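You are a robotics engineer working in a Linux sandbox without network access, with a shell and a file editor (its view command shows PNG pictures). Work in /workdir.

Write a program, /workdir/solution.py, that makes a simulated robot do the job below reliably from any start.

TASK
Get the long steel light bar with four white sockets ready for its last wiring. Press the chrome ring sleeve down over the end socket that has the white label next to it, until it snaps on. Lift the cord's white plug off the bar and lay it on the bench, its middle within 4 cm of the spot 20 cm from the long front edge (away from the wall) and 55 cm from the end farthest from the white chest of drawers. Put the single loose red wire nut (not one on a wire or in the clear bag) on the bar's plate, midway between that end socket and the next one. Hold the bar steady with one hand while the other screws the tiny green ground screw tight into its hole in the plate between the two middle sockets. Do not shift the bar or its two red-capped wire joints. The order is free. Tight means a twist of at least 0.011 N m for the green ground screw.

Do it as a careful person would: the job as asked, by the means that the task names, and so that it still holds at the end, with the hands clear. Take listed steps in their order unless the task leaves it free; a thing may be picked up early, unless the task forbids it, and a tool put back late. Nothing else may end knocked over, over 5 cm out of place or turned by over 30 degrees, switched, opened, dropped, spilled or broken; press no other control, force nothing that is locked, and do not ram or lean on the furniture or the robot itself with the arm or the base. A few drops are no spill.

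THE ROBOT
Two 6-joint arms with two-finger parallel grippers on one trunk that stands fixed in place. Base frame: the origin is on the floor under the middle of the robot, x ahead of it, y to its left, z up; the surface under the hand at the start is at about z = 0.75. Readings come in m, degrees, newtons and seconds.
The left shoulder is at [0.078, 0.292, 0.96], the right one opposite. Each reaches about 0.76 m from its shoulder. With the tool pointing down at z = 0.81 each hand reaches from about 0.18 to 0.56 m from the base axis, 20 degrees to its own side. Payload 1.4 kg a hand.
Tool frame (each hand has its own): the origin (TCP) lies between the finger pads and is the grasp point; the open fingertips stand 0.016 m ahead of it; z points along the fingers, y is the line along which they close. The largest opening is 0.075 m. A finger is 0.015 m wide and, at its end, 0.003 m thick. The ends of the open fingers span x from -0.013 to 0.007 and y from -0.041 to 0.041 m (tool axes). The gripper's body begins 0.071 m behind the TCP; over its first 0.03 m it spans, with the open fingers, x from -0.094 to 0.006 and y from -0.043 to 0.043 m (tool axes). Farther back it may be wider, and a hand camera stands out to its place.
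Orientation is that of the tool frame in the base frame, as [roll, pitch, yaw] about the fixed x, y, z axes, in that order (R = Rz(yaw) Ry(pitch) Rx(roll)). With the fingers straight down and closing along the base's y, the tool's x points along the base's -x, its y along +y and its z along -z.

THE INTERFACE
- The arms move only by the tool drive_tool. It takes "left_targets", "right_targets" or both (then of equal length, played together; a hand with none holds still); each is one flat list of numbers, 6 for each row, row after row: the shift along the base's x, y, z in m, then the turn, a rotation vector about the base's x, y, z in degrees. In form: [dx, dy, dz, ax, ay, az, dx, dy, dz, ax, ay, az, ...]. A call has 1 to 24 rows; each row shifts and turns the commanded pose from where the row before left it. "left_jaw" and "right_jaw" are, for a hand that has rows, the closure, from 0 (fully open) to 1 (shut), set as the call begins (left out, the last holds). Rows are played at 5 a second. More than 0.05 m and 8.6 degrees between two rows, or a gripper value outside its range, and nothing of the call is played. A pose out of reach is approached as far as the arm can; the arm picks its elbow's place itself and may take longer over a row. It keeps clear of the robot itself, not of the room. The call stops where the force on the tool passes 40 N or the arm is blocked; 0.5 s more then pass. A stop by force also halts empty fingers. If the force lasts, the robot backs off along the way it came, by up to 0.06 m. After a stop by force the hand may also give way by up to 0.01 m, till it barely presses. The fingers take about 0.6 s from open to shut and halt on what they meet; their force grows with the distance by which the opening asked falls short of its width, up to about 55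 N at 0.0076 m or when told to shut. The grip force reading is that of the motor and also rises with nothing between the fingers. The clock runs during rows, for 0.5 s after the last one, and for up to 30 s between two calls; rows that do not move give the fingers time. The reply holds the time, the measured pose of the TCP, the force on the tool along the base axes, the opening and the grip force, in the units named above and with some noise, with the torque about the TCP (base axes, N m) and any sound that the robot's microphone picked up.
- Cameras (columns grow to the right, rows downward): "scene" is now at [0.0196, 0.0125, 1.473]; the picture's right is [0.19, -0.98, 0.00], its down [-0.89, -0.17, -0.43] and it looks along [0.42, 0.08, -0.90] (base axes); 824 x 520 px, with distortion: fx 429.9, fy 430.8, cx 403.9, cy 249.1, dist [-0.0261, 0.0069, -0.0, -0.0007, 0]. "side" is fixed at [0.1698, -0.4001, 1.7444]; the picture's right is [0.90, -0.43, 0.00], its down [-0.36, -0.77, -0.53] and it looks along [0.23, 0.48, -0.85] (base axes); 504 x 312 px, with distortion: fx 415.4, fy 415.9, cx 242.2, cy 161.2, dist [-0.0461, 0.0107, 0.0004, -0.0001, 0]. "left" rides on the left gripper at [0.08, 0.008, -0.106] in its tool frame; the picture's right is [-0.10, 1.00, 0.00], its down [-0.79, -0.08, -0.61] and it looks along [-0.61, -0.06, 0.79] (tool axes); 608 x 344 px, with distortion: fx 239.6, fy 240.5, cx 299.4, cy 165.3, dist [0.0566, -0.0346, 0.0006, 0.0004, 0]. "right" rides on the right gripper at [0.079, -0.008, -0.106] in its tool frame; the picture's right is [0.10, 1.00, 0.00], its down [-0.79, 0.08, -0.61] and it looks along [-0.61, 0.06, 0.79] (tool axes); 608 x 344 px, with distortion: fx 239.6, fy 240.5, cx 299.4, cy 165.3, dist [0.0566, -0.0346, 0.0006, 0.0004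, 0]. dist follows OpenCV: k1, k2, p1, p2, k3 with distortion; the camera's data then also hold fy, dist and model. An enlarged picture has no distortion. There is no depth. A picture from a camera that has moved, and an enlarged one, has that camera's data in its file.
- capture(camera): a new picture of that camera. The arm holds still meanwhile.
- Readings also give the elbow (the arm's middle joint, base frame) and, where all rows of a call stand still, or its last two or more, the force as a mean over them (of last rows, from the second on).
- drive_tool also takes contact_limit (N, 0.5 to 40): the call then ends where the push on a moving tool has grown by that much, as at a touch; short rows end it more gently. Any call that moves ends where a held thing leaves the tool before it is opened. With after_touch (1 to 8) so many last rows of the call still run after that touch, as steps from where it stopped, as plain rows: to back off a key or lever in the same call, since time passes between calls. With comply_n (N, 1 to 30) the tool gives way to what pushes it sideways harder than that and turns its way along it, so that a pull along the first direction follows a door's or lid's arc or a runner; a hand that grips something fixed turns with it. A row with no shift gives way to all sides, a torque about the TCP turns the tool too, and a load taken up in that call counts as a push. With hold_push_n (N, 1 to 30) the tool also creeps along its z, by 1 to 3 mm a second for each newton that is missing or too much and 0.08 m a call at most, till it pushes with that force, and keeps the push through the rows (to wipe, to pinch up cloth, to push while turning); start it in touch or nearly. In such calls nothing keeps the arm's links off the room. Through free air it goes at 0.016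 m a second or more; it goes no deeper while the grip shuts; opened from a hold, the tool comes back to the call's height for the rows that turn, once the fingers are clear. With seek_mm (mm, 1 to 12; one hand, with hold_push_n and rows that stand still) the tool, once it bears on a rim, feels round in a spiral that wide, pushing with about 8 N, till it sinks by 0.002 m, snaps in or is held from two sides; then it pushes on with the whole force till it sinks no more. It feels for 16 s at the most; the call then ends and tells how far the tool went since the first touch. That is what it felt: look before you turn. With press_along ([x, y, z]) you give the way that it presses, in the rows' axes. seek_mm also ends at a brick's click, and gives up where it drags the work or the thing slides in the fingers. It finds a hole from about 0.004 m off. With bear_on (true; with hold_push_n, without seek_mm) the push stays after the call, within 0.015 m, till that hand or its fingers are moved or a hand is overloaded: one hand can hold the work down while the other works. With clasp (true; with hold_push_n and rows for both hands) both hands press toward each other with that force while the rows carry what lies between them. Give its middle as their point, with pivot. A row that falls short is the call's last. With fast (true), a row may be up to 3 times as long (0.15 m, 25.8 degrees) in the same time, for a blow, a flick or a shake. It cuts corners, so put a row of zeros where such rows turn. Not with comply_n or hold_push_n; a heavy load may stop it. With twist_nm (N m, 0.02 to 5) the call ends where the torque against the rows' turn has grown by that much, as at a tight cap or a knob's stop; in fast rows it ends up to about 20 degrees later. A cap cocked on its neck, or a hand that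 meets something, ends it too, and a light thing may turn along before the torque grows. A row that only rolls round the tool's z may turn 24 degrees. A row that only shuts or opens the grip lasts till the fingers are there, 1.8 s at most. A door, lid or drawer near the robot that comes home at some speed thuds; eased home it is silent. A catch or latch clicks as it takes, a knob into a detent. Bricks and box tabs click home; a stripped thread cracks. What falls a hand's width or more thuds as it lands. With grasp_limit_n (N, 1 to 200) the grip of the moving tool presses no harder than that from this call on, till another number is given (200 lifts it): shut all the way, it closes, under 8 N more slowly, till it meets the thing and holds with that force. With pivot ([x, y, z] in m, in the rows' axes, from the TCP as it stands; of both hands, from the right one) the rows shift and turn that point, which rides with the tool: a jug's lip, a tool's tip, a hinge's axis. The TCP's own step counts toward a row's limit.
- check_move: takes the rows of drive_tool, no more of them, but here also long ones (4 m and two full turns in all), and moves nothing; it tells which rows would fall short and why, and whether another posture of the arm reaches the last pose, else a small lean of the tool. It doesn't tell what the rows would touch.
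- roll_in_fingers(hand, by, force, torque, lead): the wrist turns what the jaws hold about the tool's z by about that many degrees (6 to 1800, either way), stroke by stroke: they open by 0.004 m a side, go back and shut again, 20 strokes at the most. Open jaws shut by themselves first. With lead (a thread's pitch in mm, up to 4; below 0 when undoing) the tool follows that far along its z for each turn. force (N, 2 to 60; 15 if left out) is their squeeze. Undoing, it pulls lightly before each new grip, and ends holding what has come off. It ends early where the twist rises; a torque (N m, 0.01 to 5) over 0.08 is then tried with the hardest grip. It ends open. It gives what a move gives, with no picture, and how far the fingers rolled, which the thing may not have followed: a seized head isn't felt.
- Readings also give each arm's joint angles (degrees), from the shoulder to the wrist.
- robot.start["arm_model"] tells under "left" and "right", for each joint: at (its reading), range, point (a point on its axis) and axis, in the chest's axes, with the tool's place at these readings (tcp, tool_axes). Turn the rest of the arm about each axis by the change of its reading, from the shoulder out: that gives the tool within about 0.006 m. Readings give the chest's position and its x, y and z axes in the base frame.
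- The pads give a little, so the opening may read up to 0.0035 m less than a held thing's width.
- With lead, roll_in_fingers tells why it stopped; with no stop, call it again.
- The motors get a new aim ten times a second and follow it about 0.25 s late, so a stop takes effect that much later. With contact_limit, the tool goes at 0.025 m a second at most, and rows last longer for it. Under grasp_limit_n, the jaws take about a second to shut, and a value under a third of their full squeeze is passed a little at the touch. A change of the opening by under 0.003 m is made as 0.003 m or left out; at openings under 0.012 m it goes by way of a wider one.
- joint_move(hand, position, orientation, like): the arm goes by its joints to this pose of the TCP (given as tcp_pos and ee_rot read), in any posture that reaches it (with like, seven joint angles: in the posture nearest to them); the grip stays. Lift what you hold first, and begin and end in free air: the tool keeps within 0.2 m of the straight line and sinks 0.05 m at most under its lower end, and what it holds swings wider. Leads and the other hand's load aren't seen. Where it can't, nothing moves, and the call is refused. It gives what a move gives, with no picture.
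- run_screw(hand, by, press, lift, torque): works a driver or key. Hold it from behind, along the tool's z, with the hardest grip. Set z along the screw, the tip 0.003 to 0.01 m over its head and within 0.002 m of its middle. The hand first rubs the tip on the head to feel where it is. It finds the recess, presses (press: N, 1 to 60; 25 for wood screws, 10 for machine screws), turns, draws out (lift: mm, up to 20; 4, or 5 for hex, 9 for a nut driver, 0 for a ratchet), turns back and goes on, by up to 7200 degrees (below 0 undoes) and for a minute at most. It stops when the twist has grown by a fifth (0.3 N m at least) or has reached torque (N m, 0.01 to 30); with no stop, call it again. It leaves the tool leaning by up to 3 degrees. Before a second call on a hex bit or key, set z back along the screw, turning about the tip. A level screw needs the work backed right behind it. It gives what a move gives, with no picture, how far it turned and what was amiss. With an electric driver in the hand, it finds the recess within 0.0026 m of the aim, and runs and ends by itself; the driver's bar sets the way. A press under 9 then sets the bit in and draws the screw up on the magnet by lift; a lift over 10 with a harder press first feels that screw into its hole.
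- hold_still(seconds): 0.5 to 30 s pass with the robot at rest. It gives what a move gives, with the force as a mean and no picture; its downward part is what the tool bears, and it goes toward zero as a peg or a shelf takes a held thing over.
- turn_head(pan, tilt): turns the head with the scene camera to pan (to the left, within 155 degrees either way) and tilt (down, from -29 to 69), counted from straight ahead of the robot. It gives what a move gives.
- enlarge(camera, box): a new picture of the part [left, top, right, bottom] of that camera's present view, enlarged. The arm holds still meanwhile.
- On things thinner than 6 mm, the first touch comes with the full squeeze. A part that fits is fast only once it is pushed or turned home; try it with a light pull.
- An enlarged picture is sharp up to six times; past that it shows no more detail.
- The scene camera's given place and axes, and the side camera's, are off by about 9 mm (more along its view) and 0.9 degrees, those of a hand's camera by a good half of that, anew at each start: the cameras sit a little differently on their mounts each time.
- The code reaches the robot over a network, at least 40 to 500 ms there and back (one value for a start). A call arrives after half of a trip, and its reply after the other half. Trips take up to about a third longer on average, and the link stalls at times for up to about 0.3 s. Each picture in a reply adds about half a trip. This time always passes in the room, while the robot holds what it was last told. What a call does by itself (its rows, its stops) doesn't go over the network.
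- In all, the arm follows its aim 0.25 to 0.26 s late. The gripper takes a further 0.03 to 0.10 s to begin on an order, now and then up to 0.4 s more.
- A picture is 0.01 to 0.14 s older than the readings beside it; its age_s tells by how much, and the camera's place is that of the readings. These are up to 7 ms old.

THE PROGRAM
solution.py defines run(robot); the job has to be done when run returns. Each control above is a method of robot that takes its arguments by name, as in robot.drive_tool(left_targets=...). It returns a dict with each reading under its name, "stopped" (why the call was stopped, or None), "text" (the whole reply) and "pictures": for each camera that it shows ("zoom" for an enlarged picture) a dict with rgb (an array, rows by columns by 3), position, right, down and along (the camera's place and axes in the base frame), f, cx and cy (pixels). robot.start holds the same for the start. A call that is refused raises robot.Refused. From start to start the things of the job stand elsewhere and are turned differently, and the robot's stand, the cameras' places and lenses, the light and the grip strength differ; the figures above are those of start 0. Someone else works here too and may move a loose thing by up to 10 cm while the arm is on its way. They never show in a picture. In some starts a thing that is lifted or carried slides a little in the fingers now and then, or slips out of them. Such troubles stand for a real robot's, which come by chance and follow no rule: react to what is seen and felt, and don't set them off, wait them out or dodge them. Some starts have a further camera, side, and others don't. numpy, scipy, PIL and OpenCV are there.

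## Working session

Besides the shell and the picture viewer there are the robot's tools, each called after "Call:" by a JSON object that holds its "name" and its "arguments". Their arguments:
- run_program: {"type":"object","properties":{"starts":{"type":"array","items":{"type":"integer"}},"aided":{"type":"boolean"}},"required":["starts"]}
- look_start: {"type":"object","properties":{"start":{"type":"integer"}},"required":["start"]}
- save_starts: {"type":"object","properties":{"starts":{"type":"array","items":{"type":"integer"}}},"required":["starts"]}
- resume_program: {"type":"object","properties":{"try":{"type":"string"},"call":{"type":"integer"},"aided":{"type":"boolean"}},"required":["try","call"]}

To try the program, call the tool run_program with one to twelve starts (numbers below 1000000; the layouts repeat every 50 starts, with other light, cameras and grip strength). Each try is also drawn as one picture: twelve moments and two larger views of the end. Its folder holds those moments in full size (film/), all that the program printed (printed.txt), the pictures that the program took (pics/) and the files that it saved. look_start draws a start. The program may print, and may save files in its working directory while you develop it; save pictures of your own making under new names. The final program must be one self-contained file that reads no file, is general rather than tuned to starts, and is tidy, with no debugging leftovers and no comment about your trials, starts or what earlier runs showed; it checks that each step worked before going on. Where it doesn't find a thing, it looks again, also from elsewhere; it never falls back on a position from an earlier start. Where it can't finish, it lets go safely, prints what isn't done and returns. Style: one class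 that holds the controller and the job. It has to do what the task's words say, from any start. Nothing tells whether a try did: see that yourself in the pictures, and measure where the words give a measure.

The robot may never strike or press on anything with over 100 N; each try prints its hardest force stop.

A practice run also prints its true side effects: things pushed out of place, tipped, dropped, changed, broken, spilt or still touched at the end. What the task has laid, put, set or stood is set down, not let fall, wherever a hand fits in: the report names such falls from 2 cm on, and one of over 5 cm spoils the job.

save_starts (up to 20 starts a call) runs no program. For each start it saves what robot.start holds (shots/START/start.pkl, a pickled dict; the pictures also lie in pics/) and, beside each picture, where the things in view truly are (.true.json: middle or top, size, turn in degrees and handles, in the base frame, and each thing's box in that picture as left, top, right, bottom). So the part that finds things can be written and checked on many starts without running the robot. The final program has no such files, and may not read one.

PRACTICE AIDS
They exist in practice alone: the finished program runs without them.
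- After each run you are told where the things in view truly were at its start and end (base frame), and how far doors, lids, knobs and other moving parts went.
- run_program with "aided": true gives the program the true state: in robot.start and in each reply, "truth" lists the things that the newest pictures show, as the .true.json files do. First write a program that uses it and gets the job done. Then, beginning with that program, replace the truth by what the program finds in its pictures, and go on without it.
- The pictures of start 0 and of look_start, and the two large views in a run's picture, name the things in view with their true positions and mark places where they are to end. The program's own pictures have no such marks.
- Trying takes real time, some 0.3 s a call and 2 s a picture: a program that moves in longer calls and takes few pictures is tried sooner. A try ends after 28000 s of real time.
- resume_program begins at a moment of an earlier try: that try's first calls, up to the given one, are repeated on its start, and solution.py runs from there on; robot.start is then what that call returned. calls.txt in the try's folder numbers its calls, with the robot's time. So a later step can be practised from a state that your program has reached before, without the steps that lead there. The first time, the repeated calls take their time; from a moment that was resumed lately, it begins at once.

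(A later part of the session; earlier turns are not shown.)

```bash
cd /workdir; for d in runs/047_start{8,10,11,17,23,31,34,40,46} runs/048_start{15,16,18,19,20,21,22,24,26,27}; do echo "$d: $(awk '/> place_nut/{f=1} f&&/< grip/{g=1; printf "grip %s | ", $0} g&&/locate/{print; exit}' $d/log.txt | sed -E 's/.*grip @[0-9-]+ None R tip (\[[^]]*\]).*locate#[0-9]+ right +([A-Z]* *[0-9]+ [0-9.]+).*tip (\[[^]]*\]).*/\1 -> \3 (\2)/')"; done; echo; for d in runs/047_start{8,10,11,17,23,31,34,40,46} runs/048_start{15,16,18,19,20,21,22,24,26,27}; do echo "$d: $(awk '/> press_sleeve/{f=1} f&&/< grip/{g=1} g&&/locate|settle/{print} /< press_sleeve/{exit}' $d/log.txt | sed -E 's/.*(locate|settle).*tip (\[[^]]*\]).*/\2/' | head -7 | tr -s ' ' | tr '\n' ' ')"; done
```

```text
runs/047_start8: [ 137.6 -175.1    9.5] -> [140.7  -2.8  28.7] (291 0.59)
runs/047_start10: [ 135.9 -168.9    7.1] -> [142.7  -6.3  29.7] (233 0.47)
runs/047_start11: [ 215.1 -188.5    8.2] -> [139.3  -5.8  29.1] (323 0.62)
runs/047_start17: [ 151.9 -186.5    8. ] -> [142.5  -2.2  30.9] (302 0.7)
runs/047_start23: [ 147.1 -156.8    7.1] -> [143.3  -5.4  23.7] (239 0.48)
runs/047_start31: [ 156.5 -152.6    8.5] -> [141.3  -2.3  30.4] (280 0.61)
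runs/047_start34: [ 129.3 -162.9    4.7] -> [138.6  -3.9  21.6] (287 0.56)
runs/047_start40: [ 165.3 -227.     8.5] -> [140.6   0.9  26.9] (242 0.56)
runs/047_start46: [ 187.5 -192.9    3.2] -> [138.6  -3.2  26.6] (277 0.62)
runs/048_start15: [ 173.8 -233.     8. ] -> [142.8  -2.4  27.7] (256 0.6)
runs/048_start16: [ 192.3 -154.1    9.7] -> [142.8  -3.6  30.5] (271 0.55)
runs/048_start18: [ 180.7 -186.9    7.1] -> [142.2  -1.7  24.6] (271 0.52)
runs/048_start19: [ 207.7 -190.9    8.2] -> [138.   -5.7  30.8] (289 0.57)
runs/048_start20: [ 179.4 -170.9    9.7] -> [141.   -5.8  30.4] (284 0.64)
runs/048_start21: [ 141.6 -218.4    8.7] -> [139.3  -0.8  27.1] (259 0.53)
runs/048_start22: [ 179.9 -171.     9.9] -> [143.3   1.2  36.7] (247 0.52)
runs/048_start24: [ 179.4 -181.4    9. ] -> [140.4   2.1  34.5] (315 0.6)
runs/048_start26: [ 180.5 -168.6    8.8] -> [141.2  -5.1  30.7] (302 0.58)
runs/048_start27: [ 149.3 -199.1    9. ] -> [142.3  -5.3  33.2] (267 0.5)

runs/047_start8: [274.8 11.3 25.2] [270.5 14.7 52.7] [219.3 0.2 53.6] [220.1 0.5 54. ] [217.4 -0.6 51.1] [217.4 -1.1 50.4] [217.5 -1. 83. ] 
runs/047_start10: [274.4 12.2 26.7] [271.2 16.7 51.3] [219. -0.6 50. ] [219. -0.6 50. ] [218.2 -0.8 51.8] [218.2 -1.8 52. ] [218.7 -2.6 75.8] 
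runs/047_start11: [273.2 11.6 23.6] [270.9 12.9 49.1] [218.8 -1.2 49.3] [218.8 -0.9 48.9] [217.7 -0.4 50.5] [217.6 -0.2 50.6] [218.7 -1.5 81.6] 
runs/047_start17: [277.6 9.6 27.1] [271. 14.6 50.2] [219. -0.1 48.6] [219.4 0.5 48.1] [218.7 -1.2 48.7] [218.1 -1. 49.1] [218.3 -1.9 78.5] 
runs/047_start23: [279.3 12.4 31.6] [271.8 13. 50.2] [218.9 -0.6 50.8] [218.8 -0.5 50.1] [218.7 -0.2 49.4] [217.8 -0.8 76.8] 
runs/047_start31: [269.4 10.6 29.8] [270.3 14.3 52.1] [218. 0.8 52.9] [218.2 1.1 53.8] [217.4 1. 54.2] [217.3 1.2 54. ] [217.7 1.3 79.1] 
runs/047_start34: [277.1 11.4 27.3] [270.8 14.7 49.5] [218.6 1.3 49.5] [218.7 0.4 49.2] [217.6 -0.1 49.6] [218. 0.2 49.6] [217.2 -0.2 79.9] 
runs/047_start40: [274.3 9. 24. ] [270.2 14.6 52.1] [218.3 -0. 52.2] [218. 0.4 52. ] [218. 0.5 51.9] [217.8 -0.4 77.1] 
runs/047_start46: [275.4 11.1 28.5] [270.8 17.1 53.6] [219.1 0.6 51.4] [219.4 0.2 51.4] [216.7 1.9 52.4] [216.5 1.9 52.7] [217.6 -0.2 74.4] 
runs/048_start15: [276.7 9.9 27.6] [270.6 16.4 54. ] [217.9 -0. 53.1] [218.4 -0. 53.2] [218.6 -0.3 54. ] [218.6 0.1 53.9] [217.6 -0.6 76.3] 
runs/048_start16: [276.1 9.1 24.4] [269.8 14.9 53.4] [219. 0.3 53.7] [219.9 -0.2 53.2] [218. -0.2 52.6] [217.7 -0.1 52.9] [218. -1.7 75.3] 
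runs/048_start18: [277. 9.8 25.7] [271. 14.1 51.6] [219.1 -0.1 51.8] [219.1 -0.1 51.8] [218. -0.5 51.5] [218. -0.5 51.5] [217.6 -0.7 75.1] 
runs/048_start19: [273.7 14.7 32.6] [270. 15.2 50.7] [218.9 0.4 50.7] [220. 0.6 50.7] [217.4 0.4 51.4] [217.5 0.4 51.2] [217.5 2.1 78.5] 
runs/048_start20: [278.4 15.2 32.1] [271.8 17.7 52.2] [219.3 -0.3 52. ] [220.2 -0. 52. ] [217.8 -1.7 52.6] [217.7 -1.2 53. ] [219.5 -2. 77.6] 
runs/048_start21: [273.4 12.3 25.9] [270.5 14. 51. ] [218.9 -1.1 49.7] [219.3 -1.5 50. ] [217.5 -1.8 50.3] [218. -1.6 50.2] [217.1 -1. 74.4] 
runs/048_start22: [277.9 12.2 27.6] [270.6 13.8 49.1] [218.9 -1.1 50.3] [219.3 -0. 50.4] [217.4 -1.2 50.3] [217.6 -1.2 50.8] [217. 1.1 79.1] 
runs/048_start24: [276.2 17.5 42. ] [271.3 16.7 50.9] [218.3 -0.5 51.3] [218.9 -0.1 51.5] [217.3 0.1 52.2] [217.3 -0.1 52.1] [218.2 -1.3 80.6] 
runs/048_start26: [272.3 11.9 27.5] [270.8 15.9 52.4] [218.7 0.7 53.9] [219.3 0.4 53.6] [217.8 -1.2 53.5] [217.6 -1. 53. ] [216.3 -0.4 77.6] 
runs/048_start27: [276.7 13.5 27.1] [272.1 17.9 55. ] [218.5 1.1 54.4] [219. 0.4 53.4] [218. -0. 53.7] [217.6 -0. 53.7] [217.1 -0.7 75.4] 
```

```bash
cd /workdir; cat /tmp/bash_jobs.1000/ae4972e63e79/stdout | tail -5; awk '/> screw_in/{f=1} f{print} /< screw_in /{exit}' runs/048_start19/log.txt | grep -v "nudge\|fit#\|measure_screw\|release\|rise" | cut -c1-220 | head -120
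```

```text
048_start22/pics/005 [0.491 0.065 0.747] [0.491 0.065 0.747] -84.4 495 0.83 24.1
048_start24/pics/005 [0.514 0.128 0.752] [0.514 0.128 0.752] -84.2 478 0.8 28.5
048_start26/pics/005 [0.499 0.078 0.755] [0.499 0.078 0.755] -84.5 491 0.82 27.6
048_start27/pics/005 [0.52  0.128 0.74 ] [0.519 0.129 0.741] -83.9 396 0.66 29.2
048_start45/pics/003 [0.56  0.117 0.755] [0.559 0.117 0.755] -84.0 439 0.74 25.6
> screw_in @95 
> seek @95 ground screw
  speck#27 [-143.1   77.5    6. ]
< seek @95-96 None L tip [-373.8 -163.3  201.2] yaw 114 lean 1 w 42.6 Fz -0.5 at [-143.1   77.5    6. ] truth [([-143, 78, 3], -90.0, 0)]
> pick_screw @96 
> close_in @96 ground screw
  locate#28 left  98 0.63 tw [1.9 4.2 1.4] [ 0.2 -0.1 -0.3] tip [-137.2   83.5   47.7] 1.4
  speck#29 [-143.9   77.7    6. ]
< settle @100-103 True L tip [-142.2   83.1   26.6] yaw 77 lean 26 w 17.5 Fz 2.4 miss [ 1.  -0.5  2.1]
  locate#30 left  80 0.61 tw [-0.   0.9 -0.5] [-0.1  0.2  0.2] tip [-141.3   83.    27.1] 2.2
  speck#31 [-144.1   78.     6. ]
< settle @105-107 True L tip [-143.2   82.5   15.6] yaw 76 lean 26 w 17.5 Fz 1.3 miss [0.1 0.1 2.2]
< close_in @96-107 None L tip [-143.2   82.5   15.6] yaw 76 lean 26 w 17.5 Fz 1.3 at [-144.1   78.     6. ] truth [([-143, 78, 3], -90.0, 0)]
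< lower @108-113  L tip [-143.4   81.5    4.2] yaw 76 lean 25 w 17.5 Fz 1.9 miss [ 0.1  0.2 -0. ]
< touch_down @113-116  L tip [-143.6   81.9    3.7] yaw 76 lean 26 w 17.5 Fz 4.8 touch tip [-143.4   81.5    4.2]
< lower @124-143  L tip [-143.4   79.7    4.5] yaw 76 lean 25 w 17.5 Fz 2.3 miss [-0.2 -0.2 -1.1]
< lower @149-160  L tip [-141.8   80.1    9.3] yaw 76 lean 25 w 17.5 Fz 1.6 miss [-0.7 -0.2  3.7]
< lower @162-170  L tip [-140.7   82.1    5.9] yaw 76 lean 25 w 17.5 Fz 1.2 miss [ 1.7 -0.1  0.3]
< lower @176-187  L tip [-141.3   79.5    5.8] yaw 76 lean 25 w 17.5 Fz 0.6 miss [-0.9 -0.1  0.2]
< lower @192-202  L tip [-141.4   81.7    9. ] yaw 76 lean 25 w 17.5 Fz 1.3 miss [ 0.2 -0.3  3.4]
< lower @204-214  L tip [-141.6   82.2    5.8] yaw 76 lean 25 w 17.5 Fz -0.2 miss [ 1.5 -0.1  0.2]
< lower @219-229  L tip [-142.    80.1    5.5] yaw 76 lean 25 w 17.5 Fz 0.4 miss [-0.5 -0.1 -0.1]
< grip @231-232 None L tip [-142.2   79.7    5.4] yaw 76 lean 25 w 7.2 Fz 0.0 
< screw_in_hand @232-233  L tip [-142.2   79.7    5.4] yaw 76 lean 25 w 7.2 Fz 0.0  held [ 2.2  0.  13.1] pitch -25
< pick_screw @96-233  L tip [-142.2   79.7    5.4] yaw 76 lean 25 w 7.2 Fz 0.0 ([-143, 78, 3], -89.0, 0) held [ 2.2  0.  13.1] pitch -25
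> start_screw @233 
< withdraw @233-238 None L tip [-141.5   81.3   37.4] yaw 76 lean 27 w 7.2 Fz -2.5 
  locate#42 left  161 0.49 tw [-1.3 -2.2  1.4] [-0.4 -0.1  0.1] tip [-30.6  -9.3  21.2] 2.1
< screw_in_hand @242-243  L tip [-25.3 -10.6  23. ] yaw 120 lean 25 w 7.2 Fz -1.3  held [ 2.2  0.  13.1] pitch -25
< settle @243-247 True L tip [-25.4 -10.1  15.8] yaw 120 lean 25 w 7.2 Fz 0.4 miss [-0.1 -0.3  1. ]
> set_on_hole @247 
  locate#44 left  184 0.57 tw [ 0.3  0.4 -0.3] [0.1 0.1 0.1] tip [-24.9 -10.3  16.1] 2.0
< lower @248-260  L tip [-25.7 -10.6   9.1] yaw 121 lean 26 w 7.2 Fz 1.7 miss [-0.6  0.  -0.3]
  locate#45 left  163 0.51 tw [ 0.2  0.4 -0.4] [0.  0.1 0.1] tip [-25.4 -10.8   9.4] 1.9
< lower @261-265  L tip [-25.6 -11.    6.7] yaw 120 lean 26 w 7.2 Fz 2.1 miss [-1.  -0.1  0. ]
< touch_down @265-268  L tip [-25.9 -10.5   6.5] yaw 120 lean 26 w 6.8 Fz 3.4 touch tip [-25.6 -11.    6.7]
  locate#46 left  179 0.55 tw [ 0.3  0.5 -0.1] [0.  0.  0.1] tip [-25.4 -10.8   6.6] 1.7
< set_on_hole @247-269 None L tip [-25.4 -10.8   6.6] yaw 120 lean 26 w 6.8 Fz 3.4 plate_error 0.8 point [-23.8 -13.5   2.3]
< turn_screw @269-270 None L tip [-21.8  -9.9   6.7] yaw 59 lean 26 w 6.5 Fz 4.3 ([-24, -12, 5], -86.0, 4)
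> thread_holds @270 
< thread_holds @270-278 True L tip [-21.4  -9.6   7.4] yaw 58 lean 26 w 6.5 Fz 0.1 ([-24, -12, 5], -86.0, 3)
< start_screw @233-278 None L tip [-21.4  -9.6   7.4] yaw 58 lean 26 w 6.5 Fz 0.1 
> tighten_screw @278 
< turn_screw @281-282 None L tip [-22.2  -1.9  28.2] yaw 120 lean 28 w 15.6 Fz 0.4 ([-24, -12, 5], -86.0, 0)
< lower @283-297  L tip [-24.6 -10.8  10.2] yaw 120 lean 28 w 15.6 Fz 1.7 miss [-0.1 -0.3  0.4]
< grip @298-299 None L tip [-25.5 -10.2   6.9] yaw 120 lean 28 w 6.8 Fz 2.1 
< turn_screw @299-300 None L tip [-21.   -9.3   7. ] yaw 58 lean 28 w 6.5 Fz 3.5 ([-23, -13, 5], -146.0, 1)
< turn_screw @303-304 None L tip [-24.5  -9.7  18.3] yaw 120 lean 28 w 15.6 Fz 1.3 ([-23, -13, 5], -147.0, 0)
< lower @305-310  L tip [-24.2 -10.1  10.3] yaw 120 lean 28 w 15.6 Fz 1.1 miss [ 0.6 -0.3  0.7]
< grip @311-312 None L tip [-24.9 -10.5   7.1] yaw 120 lean 28 w 6.8 Fz 2.1 
< turn_screw @312-313 None L tip [-20.7  -8.7   7.2] yaw 58 lean 29 w 6.8 Fz 2.1 ([-24, -12, 5], 151.0, 0)
< turn_screw @316-317 None L tip [-26.  -12.6  17.3] yaw 120 lean 28 w 15.6 Fz 0.2 ([-24, -12, 5], 152.0, 0)
< lower @318-323  L tip [-25.6 -11.2   9.2] yaw 120 lean 28 w 15.6 Fz 0.7 miss [-0.6  0.7  0.1]
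< grip @324-325 None L tip [-24.9 -10.4   7.1] yaw 120 lean 28 w 6.8 Fz 2.0 
< turn_screw @325-326 None L tip [-20.6  -9.2   6.8] yaw 58 lean 28 w 6.8 Fz 2.9 ([-23, -13, 5], 94.0, 2)
< turn_screw @329-330 None L tip [-25.   -8.2  20.3] yaw 120 lean 28 w 15.6 Fz 0.8 ([-24, -12, 5], 93.0, 0)
< lower @331-338  L tip [-23.7 -10.1   9.3] yaw 120 lean 28 w 15.6 Fz 1.8 miss [ 0.7 -0.8 -0.2]
< grip @339-340 None L tip [-24.6 -10.4   7.1] yaw 120 lean 28 w 6.8 Fz 3.7 
< turn_screw @340-341 None L tip [-20.7  -9.2   7. ] yaw 58 lean 29 w 6.8 Fz 3.6 ([-23, -13, 4], 34.0, 0)
< turn_screw @344-345 None L tip [-25.9 -11.2  17.4] yaw 120 lean 28 w 15.6 Fz 1.0 ([-23, -13, 4], 34.0, 0)
< lower @346-351  L tip [-24.7 -11.3   9.9] yaw 120 lean 28 w 15.6 Fz 1.2 miss [-0.8  0.3  0.7]
< grip @352-353 None L tip [-25.  -10.5   6.9] yaw 120 lean 28 w 6.8 Fz 2.2 
< turn_screw @353-354 None L tip [-20.5  -9.4   6.8] yaw 58 lean 28 w 6.8 Fz 2.5 ([-23, -13, 4], -26.0, 1)
< turn_screw @357-358 None L tip [-22.9  -9.2  20.2] yaw 120 lean 28 w 15.6 Fz 0.7 ([-24, -12, 4], -26.0, 0)
< lower @359-366  L tip [-25.1 -11.5   8.8] yaw 120 lean 28 w 15.6 Fz 1.9 miss [-0.5  0.4 -0.3]
< grip @367-368 None L tip [-25.  -10.3   6.9] yaw 120 lean 28 w 6.8 Fz 2.7 
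  !! call 369 stopped in row 11 (left hand): the torque grew by the amount asked; the commanded pose is now the measured one | left joints allow a turn about the tool's z of: [140.0, -100.0] | stopped in row 11 (left han
< turn_screw @368-370 stopped in row 11 (left hand): the torque grew by the amount asked; the commanded pose is now the measured one L tip [-21.8  -9.    7.2] yaw 72 lean 29 w 6.8 Fz 0.1 ([-24, -12, 4], -72.0, 2)
< turn_screw @370-371 None L tip [-21.   -9.    7.3] yaw 59 lean 29 w 6.8 Fz 0.1 ([-23, -13, 4], -85.0, 1)
< turn_screw @374-375 None L tip [-25.4  -9.3  24.3] yaw 120 lean 29 w 15.6 Fz 1.0 ([-23, -13, 4], -85.0, 0)
< lower @376-385  L tip [-24.  -11.1   8.2] yaw 120 lean 29 w 15.6 Fz 1.6 miss [-0.  -0.5 -1. ]
< grip @386-387 None L tip [-25.2 -10.9   6.6] yaw 120 lean 29 w 6.8 Fz 3.7 
< turn_screw @387-388 None L tip [-20.9 -10.    7. ] yaw 58 lean 29 w 6.8 Fz 3.2 ([-24, -12, 4], -146.0, 1)
< turn_screw @391-392 None L tip [-25.2 -12.4  15.1] yaw 120 lean 29 w 15.6 Fz 0.3 ([-24, -12, 4], -146.0, 0)
< lower @393-406  L tip [-24.5  -9.7   8.7] yaw 120 lean 29 w 15.6 Fz 1.6 miss [ 0.9 -0.2  0.2]
< grip @407-408 None L tip [-25.3 -10.1   7. ] yaw 120 lean 29 w 6.8 Fz 2.7 
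< turn_screw @408-409 None L tip [-21.   -9.2   6.8] yaw 58 lean 29 w 6.8 Fz 2.9 ([-24, -12, 4], 154.0, 1)
< turn_screw @412-413 None L tip [-26.   -9.7  16.2] yaw 120 lean 29 w 15.6 Fz 0.1 ([-24, -12, 4], 154.0, 0)
< lower @414-417  L tip [-25.2 -11.3   9.2] yaw 120 lean 28 w 15.6 Fz 1.2 miss [-0.8  0.5  0.3]
< grip @418-419 None L tip [-24.5 -11.1   7.4] yaw 120 lean 28 w 6.8 Fz 0.9 
< turn_screw @419-420 None L tip [-20.6  -9.6   7.3] yaw 58 lean 29 w 6.8 Fz 1.6 ([-24, -12, 4], 94.0, 1)
< turn_screw @423-424 None L tip [-26.5 -10.6  20.7] yaw 120 lean 28 w 15.6 Fz 1.3 ([-24, -12, 4], 94.0, 0)
< lower @425-436  L tip [-23.6 -10.4   9.1] yaw 120 lean 28 w 15.6 Fz 1.8 miss [ 0.6 -1.   0.5]
< grip @437-438 None L tip [-25.  -10.9   7.1] yaw 120 lean 29 w 6.8 Fz 1.9 
< turn_screw @438-439 None L tip [-21.   -9.8   6.8] yaw 58 lean 29 w 6.8 Fz 3.5 ([-24, -12, 4], 32.0, 1)
< turn_screw @442-443 None L tip [-25.9  -9.7  17.9] yaw 120 lean 29 w 15.6 Fz 0.5 ([-24, -12, 4], 34.0, 0)
< lower @444-449  L tip [-25.  -11.1   7.9] yaw 120 lean 28 w 15.6 Fz 1.1 miss [-0.7  0.5 -0.5]
< grip @450-451 None L tip [-24.5 -10.2   7.1] yaw 120 lean 28 w 6.8 Fz 2.2 
  !! call 452 stopped in row 11 (left hand): the torque grew by the amount asked; the commanded pose is now the measured one | left joints allow a turn about the tool's z of: [140.0, -90.0] | stopped in row 11 (left hand
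< turn_screw @451-453 stopped in row 11 (left hand): the torque grew by the amount asked; the commanded pose is now the measured one L tip [-22.2  -9.5   7.4] yaw 79 lean 29 w 6.8 Fz 0.2 ([-24, -13, 4], -4.0, 2)
< turn_screw @453-454 None L tip [-21.   -9.2   7.5] yaw 59 lean 28 w 6.8 Fz 0.4 ([-24, -13, 4], -26.0, 2)
< turn_screw @457-458 None L tip [-25.   -7.1  24.2] yaw 120 lean 29 w 15.6 Fz 1.0 ([-24, -13, 3], -22.0, 0)
< lower @459-467  L tip [-24.3 -12.5   8.5] yaw 120 lean 29 w 15.6 Fz 1.2 miss [-1.  -0.3  0.1]
< grip @468-469 None L tip [-24.2 -12.2   7.1] yaw 120 lean 29 w 6.8 Fz 3.2 
  !! call 470 stopped in row 6 (left hand): the torque grew by the amount asked; the commanded pose is now the measured one | left joints allow a turn about the tool's z of: [90.0, -70.0] | stopped in row 6 (left hand): 
< turn_screw @469-471 stopped in row 6 (left hand): the torque grew by the amount asked; the commanded pose is now the measured one L tip [-24.3 -10.1   7.6] yaw 96 lean 30 w 6.8 Fz 0.0 ([-23, -13, 3], -44.0, 1)
  !! call 472 stopped in row 3 (left hand): the torque grew by the amount asked; the commanded pose is now the measured one | left joints allow a turn about the tool's z of: [100.0, -80.0] | stopped in row 3 (left hand):
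< turn_screw @471-473 stopped in row 3 (left hand): the torque grew by the amount asked; the commanded pose is now the measured one L tip [-23.6  -9.9   7.6] yaw 92 lean 30 w 6.8 Fz -0.9 ([-23, -13, 3], -46.0, 1)
< tighten_screw @278-474 None L tip [-24.3  -9.9   7.9] yaw 92 lean 30 w 16.0 Fz -0.2 
< withdraw @479-482 None L tip [-23.2  -7.8  66.5] yaw 93 lean 33 w 16.0 Fz -0.3 
< screw_in @95-482 True 1224s
```

```bash
cd /workdir; for d in runs/047_* runs/048_*; do echo "$d $(awk '/> tighten_screw/{f=1} f&&/< turn_screw/{ if ($0 ~ /stopped/) {match($0,/row [0-9]+/); r=substr($0,RSTART+4,RLENGTH-4); match($0,/yaw [0-9-]+/); printf "S%s(%s) ", r, substr($0,RSTART+4,RLENGTH-4)} else if ($0 ~ /w 1[456]\./) printf "| "; else printf ". "} /< tighten_screw/{exit}' $d/log.txt)"; done
```

```text
runs/047_start10 | . | . | . | . | . | . | . | . | . | . | . | S8(91) S3(86) 
runs/047_start11 | . | . | . | . | . | . | . | . | . | . | . | S7(94) S3(89) 
runs/047_start17 | . | . | . | . | . | . | . | . | . | . | . | . | S5(102) S3(97) 
runs/047_start23 | . | . | . | . | . | . | . | . | . | . | . | S6(97) S3(92) 
runs/047_start31 | . | . | . | . | . | . | . | . | . | . | . | S3(114) S3(109) 
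runs/047_start34 | . | . | . | . | . | . | . | . | . | . | . | S8(91) S3(86) 
runs/047_start40 | . | . | . | . | . | . | . | . | . | . | . | S3(112) S3(105) 
runs/047_start45 
runs/047_start46 | . | . | . | . | . | . | . | . | . | . | . | S3(111) S3(106) 
runs/047_start8 | . | . | . | . | . | . | . | . | . | . | . | S10(80) S3(76) 
runs/048_start14 
runs/048_start15 | . | S14(62) . | S12(71) . | S8(93) . | S7(92) . | S10(80) . | S9(79) S3(75) 
runs/048_start16 | . | . | . | . | . | . | . | . | . | . | S10(79) . | S6(99) S3(96) 
runs/048_start18 | . | . | . | . | . | . | . | . | . | . | . | S8(87) S3(76) 
runs/048_start19 | . | . | . | . | . | S11(72) . | . | . | . | . | S11(79) . | S6(96) S3(92) 
runs/048_start20 | . | . | . | . | . | . | . | . | . | . | . | S5(102) S3(97) 
runs/048_start21 | . | . | . | . | . | . | . | . | . | . | . | S5(102) S3(97) 
runs/048_start22 | . | . | . | . | . | . | . | . | . | . | . | S3(112) S3(107) 
runs/048_start24 | . | . | . | . | . | . | . | . | . | . | . | S8(89) S3(80) 
runs/048_start26 | . | . | . | . | . | . | . | . | . | . | . | S4(103) S3(99) 
runs/048_start27 | . | . | . | . | . | . | . | . | . | . | . | S7(90) S3(87) 
runs/048_start45 | . | . | . | . | . | . | . | . | . | . | . | S8(91) S3(87) 
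```

```bash
cd /workdir; awk '/> start_screw/{f=1} f{print} /< screw_in /{exit}' runs/048_start15/log.txt | grep -v "nudge\|fit#\|release\|rise\|!!\|locate" | sed 's/(left hand): the torque grew by the amount asked; the commanded pose is now the measured one//' | cut -c1-200; cat runs/048_start15/printed.txt; ls runs/048_start15 | grep -v "^d[0-9]"
```

```text
> start_screw @198 
< withdraw @198-203 None L tip [-142.3   80.2   32.5] yaw 74 lean 26 w 7.3 Fz -1.2 
< measure_screw @207-208  L tip [-26.9  -9.1  22. ] yaw 120 lean 25 w 7.3 Fz -1.3 top [-24.9 -12.9  24. ] in tool [ 3.1  0.2 12.3] truth ([-25, -11, 20], -43.0, 1)
< screw_in_hand @207-208  L tip [-26.9  -9.1  22. ] yaw 120 lean 25 w 7.3 Fz -1.3  held [ 3.1  0.  12.3] pitch -24
< settle @208-211 True L tip [-25.7  -8.5  16.3] yaw 120 lean 26 w 7.3 Fz 0.9 miss [ 0.5 -0.4  1.8]
> set_on_hole @211 
< lower @212-224  L tip [-26.3  -9.7   8.5] yaw 121 lean 25 w 7.3 Fz 1.7 miss [-0.6  0.  -0.5]
< lower @225-227  L tip [-26.1 -10.4   6.5] yaw 120 lean 25 w 7.3 Fz 2.0 miss [-1.4 -0.3  0.2]
< touch_down @227-230  L tip [-26.1 -10.2   6.5] yaw 120 lean 26 w 7.0 Fz 3.1 touch tip [-26.1 -10.4   6.5]
< set_on_hole @211-231 None L tip [-25.7 -10.3   6.7] yaw 120 lean 26 w 7.0 Fz 3.1 plate_error 1.2 point [-23.6 -14.    2.7]
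< turn_screw @231-232 None L tip [-21.8 -10.1   6.5] yaw 59 lean 25 w 6.5 Fz 4.9 ([-24, -12, 5], -84.0, 1)
> thread_holds @232 
< thread_holds @232-240 True L tip [-20.5 -10.2   6.8] yaw 59 lean 26 w 6.5 Fz 1.4 ([-24, -11, 5], -86.0, 1)
< start_screw @198-240 None L tip [-20.5 -10.2   6.8] yaw 59 lean 26 w 6.5 Fz 1.4 
> tighten_screw @240 
< turn_screw @243-244 None L tip [-22.4  -1.4  28.7] yaw 120 lean 27 w 16.6 Fz 1.0 ([-24, -11, 5], -86.0, 0)
< measure_screw @244-245  L tip [-22.4  -1.4  28.7] yaw 120 lean 27 w 16.6 Fz 1.0 top [-22.6 -14.4   8.9] in tool [19.1  6.9 28.3] truth ([-24, -11, 5], -86.0, 0)
< lower @245-258  L tip [-24.2 -10.3  10.2] yaw 120 lean 28 w 16.6 Fz 2.2 miss [ 0.4 -0.6  0.6]
< grip @259-260 None L tip [-25.3 -10.5   7.1] yaw 120 lean 28 w 7.0 Fz 2.2 
< turn_screw @260-261 None L tip [-21.1 -10.6   6.6] yaw 58 lean 28 w 7.0 Fz 3.0 ([-24, -11, 5], -147.0, 0)
< turn_screw @264-265 None L tip [-26.6 -11.3  18.8] yaw 120 lean 28 w 16.1 Fz 0.8 ([-24, -11, 5], -147.0, 0)
< measure_screw @265-266  L tip [-26.6 -11.3  18.8] yaw 120 lean 28 w 16.1 Fz 0.8 top [-23.1 -14.1   8.4] in tool [ 8.5 -1.5 23.3] truth ([-24, -11, 5], -147.0, 0)
< lower @266-272  L tip [-24.6  -9.9   9.1] yaw 120 lean 28 w 16.1 Fz 1.3 miss [ 0.4 -0.7 -0. ]
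< grip @273-274 None L tip [-25.3  -9.5   6.7] yaw 120 lean 28 w 7.0 Fz 2.0 
< turn_screw @274-276 stopped in row 14  L tip [-21.   -9.4   6.5] yaw 62 lean 27 w 7.0 Fz 0.4 ([-24, -11, 5], 156.0, 1)
< turn_screw @276-277 None L tip [-21.1  -9.2   6.6] yaw 58 lean 27 w 7.0 Fz 0.4 ([-24, -11, 5], 153.0, 1)
< turn_screw @280-281 None L tip [-26.9  -8.6  23.4] yaw 120 lean 27 w 15.9 Fz -0.4 ([-24, -11, 5], 153.0, 0)
< measure_screw @281-282  L tip [-26.9  -8.6  23.4] yaw 120 lean 27 w 15.9 Fz -0.4 top [-22.5 -14.2   8.5] in tool [13. -1. 26.] truth ([-24, -11, 5], 153.0, 0)
< lower @282-290  L tip [-22.8  -8.    8.8] yaw 120 lean 27 w 15.9 Fz 2.0 miss [ 2.6 -1.6 -0.3]
< grip @291-292 None L tip [-25.1  -9.    6.6] yaw 120 lean 28 w 7.0 Fz 3.1 
< turn_screw @292-294 stopped in row 12  L tip [-21.2  -8.1   6.9] yaw 71 lean 27 w 7.0 Fz -0.8 ([-24, -11, 5], 107.0, 1)
< turn_screw @294-295 None L tip [-21.   -8.1   6.8] yaw 59 lean 27 w 7.0 Fz -0.8 ([-24, -11, 5], 96.0, 1)
< turn_screw @298-299 None L tip [-25.5  -6.5  24. ] yaw 120 lean 27 w 15.9 Fz 1.9 ([-24, -11, 5], 92.0, 0)
< measure_screw @299-300  L tip [-25.5  -6.5  24. ] yaw 120 lean 27 w 15.9 Fz 1.9 top [-22.6 -14.    8.6] in tool [14.2  1.3 26.1] truth ([-24, -11, 5], 92.0, 0)
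< lower @300-309  L tip [-24.2  -9.9   9. ] yaw 120 lean 27 w 15.9 Fz 2.0 miss [ 0.4 -0.6 -0.3]
< grip @310-311 None L tip [-25.3 -10.    6.4] yaw 120 lean 27 w 6.8 Fz 3.5 
< turn_screw @311-313 stopped in row 8  L tip [-23.5 -10.    6.9] yaw 93 lean 28 w 6.8 Fz 0.5 ([-24, -12, 4], 70.0, 0)
< turn_screw @313-314 None L tip [-21.4 -10.2   6.7] yaw 58 lean 28 w 6.8 Fz 1.4 ([-24, -12, 4], 35.0, 2)
< turn_screw @317-318 None L tip [-26.5  -7.9  24.6] yaw 120 lean 28 w 15.6 Fz 0.8 ([-24, -12, 4], 35.0, 0)
< measure_screw @318-319  L tip [-26.5  -7.9  24.6] yaw 120 lean 28 w 15.6 Fz 0.8 top [-22.7 -15.1   8.6] in tool [14.7  0.  26.3] truth ([-24, -12, 4], 35.0, 0)
< lower @319-328  L tip [-24.7 -11.5   9.3] yaw 120 lean 28 w 15.6 Fz 2.1 miss [-0.2 -0.1  0.1]
< grip @329-330 None L tip [-24.8 -11.1   6.7] yaw 120 lean 28 w 6.5 Fz 2.7 
< turn_screw @330-332 stopped in row 7  L tip [-23.8 -10.3   7. ] yaw 92 lean 29 w 6.8 Fz -0.8 ([-23, -13, 4], 6.0, 2)
< turn_screw @332-333 None L tip [-21.8 -10.6   6.9] yaw 58 lean 29 w 6.8 Fz 0.3 ([-23, -13, 4], -25.0, 1)
< turn_screw @336-337 None L tip [-27.2  -8.5  24.3] yaw 120 lean 29 w 15.6 Fz 0.5 ([-23, -13, 4], -25.0, 0)
< measure_screw @337-338  L tip [-27.2  -8.5  24.3] yaw 120 lean 29 w 15.6 Fz 0.5 top [-22.7 -14.6   8.2] in tool [14.5 -1.  26.4] truth ([-23, -13, 4], -25.0, 0)
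< lower @338-346  L tip [-25.2 -11.5   8.4] yaw 120 lean 29 w 15.6 Fz 1.1 miss [-0.7  0.3 -0.5]
< grip @347-348 None L tip [-25.2 -10.    7.1] yaw 120 lean 30 w 6.8 Fz 2.3 
< turn_screw @348-350 stopped in row 10  L tip [-22.6 -11.2   7. ] yaw 80 lean 30 w 6.8 Fz -0.8 ([-24, -14, 4], -62.0, 2)
< turn_screw @350-351 None L tip [-21.5 -11.5   6.8] yaw 58 lean 29 w 6.8 Fz 1.0 ([-24, -14, 4], -84.0, 2)
< turn_screw @354-355 None L tip [-26.   -8.1  24.3] yaw 120 lean 30 w 15.6 Fz -0.1 ([-24, -14, 4], -84.0, 0)
< measure_screw @355-356  L tip [-26.   -8.1  24.3] yaw 120 lean 30 w 15.6 Fz -0.1 top [-23.2 -16.4   8.1] in tool [15.5  1.2 25.8] truth ([-24, -14, 4], -84.0, 0)
< lower @356-366  L tip [-26.3 -14.7   7.7] yaw 120 lean 30 w 15.6 Fz 1.9 miss [-2.1  0.8 -1.3]
< grip @367-368 None L tip [-25.7 -12.8   7.1] yaw 120 lean 30 w 6.5 Fz 2.3 
< turn_screw @368-370 stopped in row 9  L tip [-23.1 -12.4   7.3] yaw 79 lean 31 w 6.5 Fz -0.1 ([-24, -14, 4], -123.0, 2)
< turn_screw @370-372 stopped in row 3  L tip [-22.7 -12.6   7.2] yaw 75 lean 30 w 6.5 Fz -0.3 ([-24, -14, 4], -127.0, 2)
< tighten_screw @240-373 None L tip [-24.5 -12.3   7.5] yaw 75 lean 30 w 15.6 Fz 0.7 
< measure_screw @377-378  L tip [-24.8 -13.1  14.3] yaw 75 lean 29 w 15.6 Fz -2.4 top [-22.7 -16.3   7.7] in tool [ 5.4 -3.2 20.2] truth ([-23, -14, 4], -127.0, 0)
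< withdraw @378-381 None L tip [-22.5  -9.5  66.5] yaw 76 lean 34 w 15.6 Fz -0.6 
< screw_in @96-381 True 850s
< lay_plug @5-37 False 127s
< lay_plug @37-72 False 142s
< lay_plug @72-80 True 39s
< screw_in @96-381 True 850s
< drive_screw @80-387 True 901s
< press_sleeve @387-450 True 124s
< place_nut @450-484 False 69s
< place_nut @484-491 True 13s
robot time 936.5 calls 491
calls.txt
film
film.png
log.txt
pics
printed.txt
solution.py
st
```

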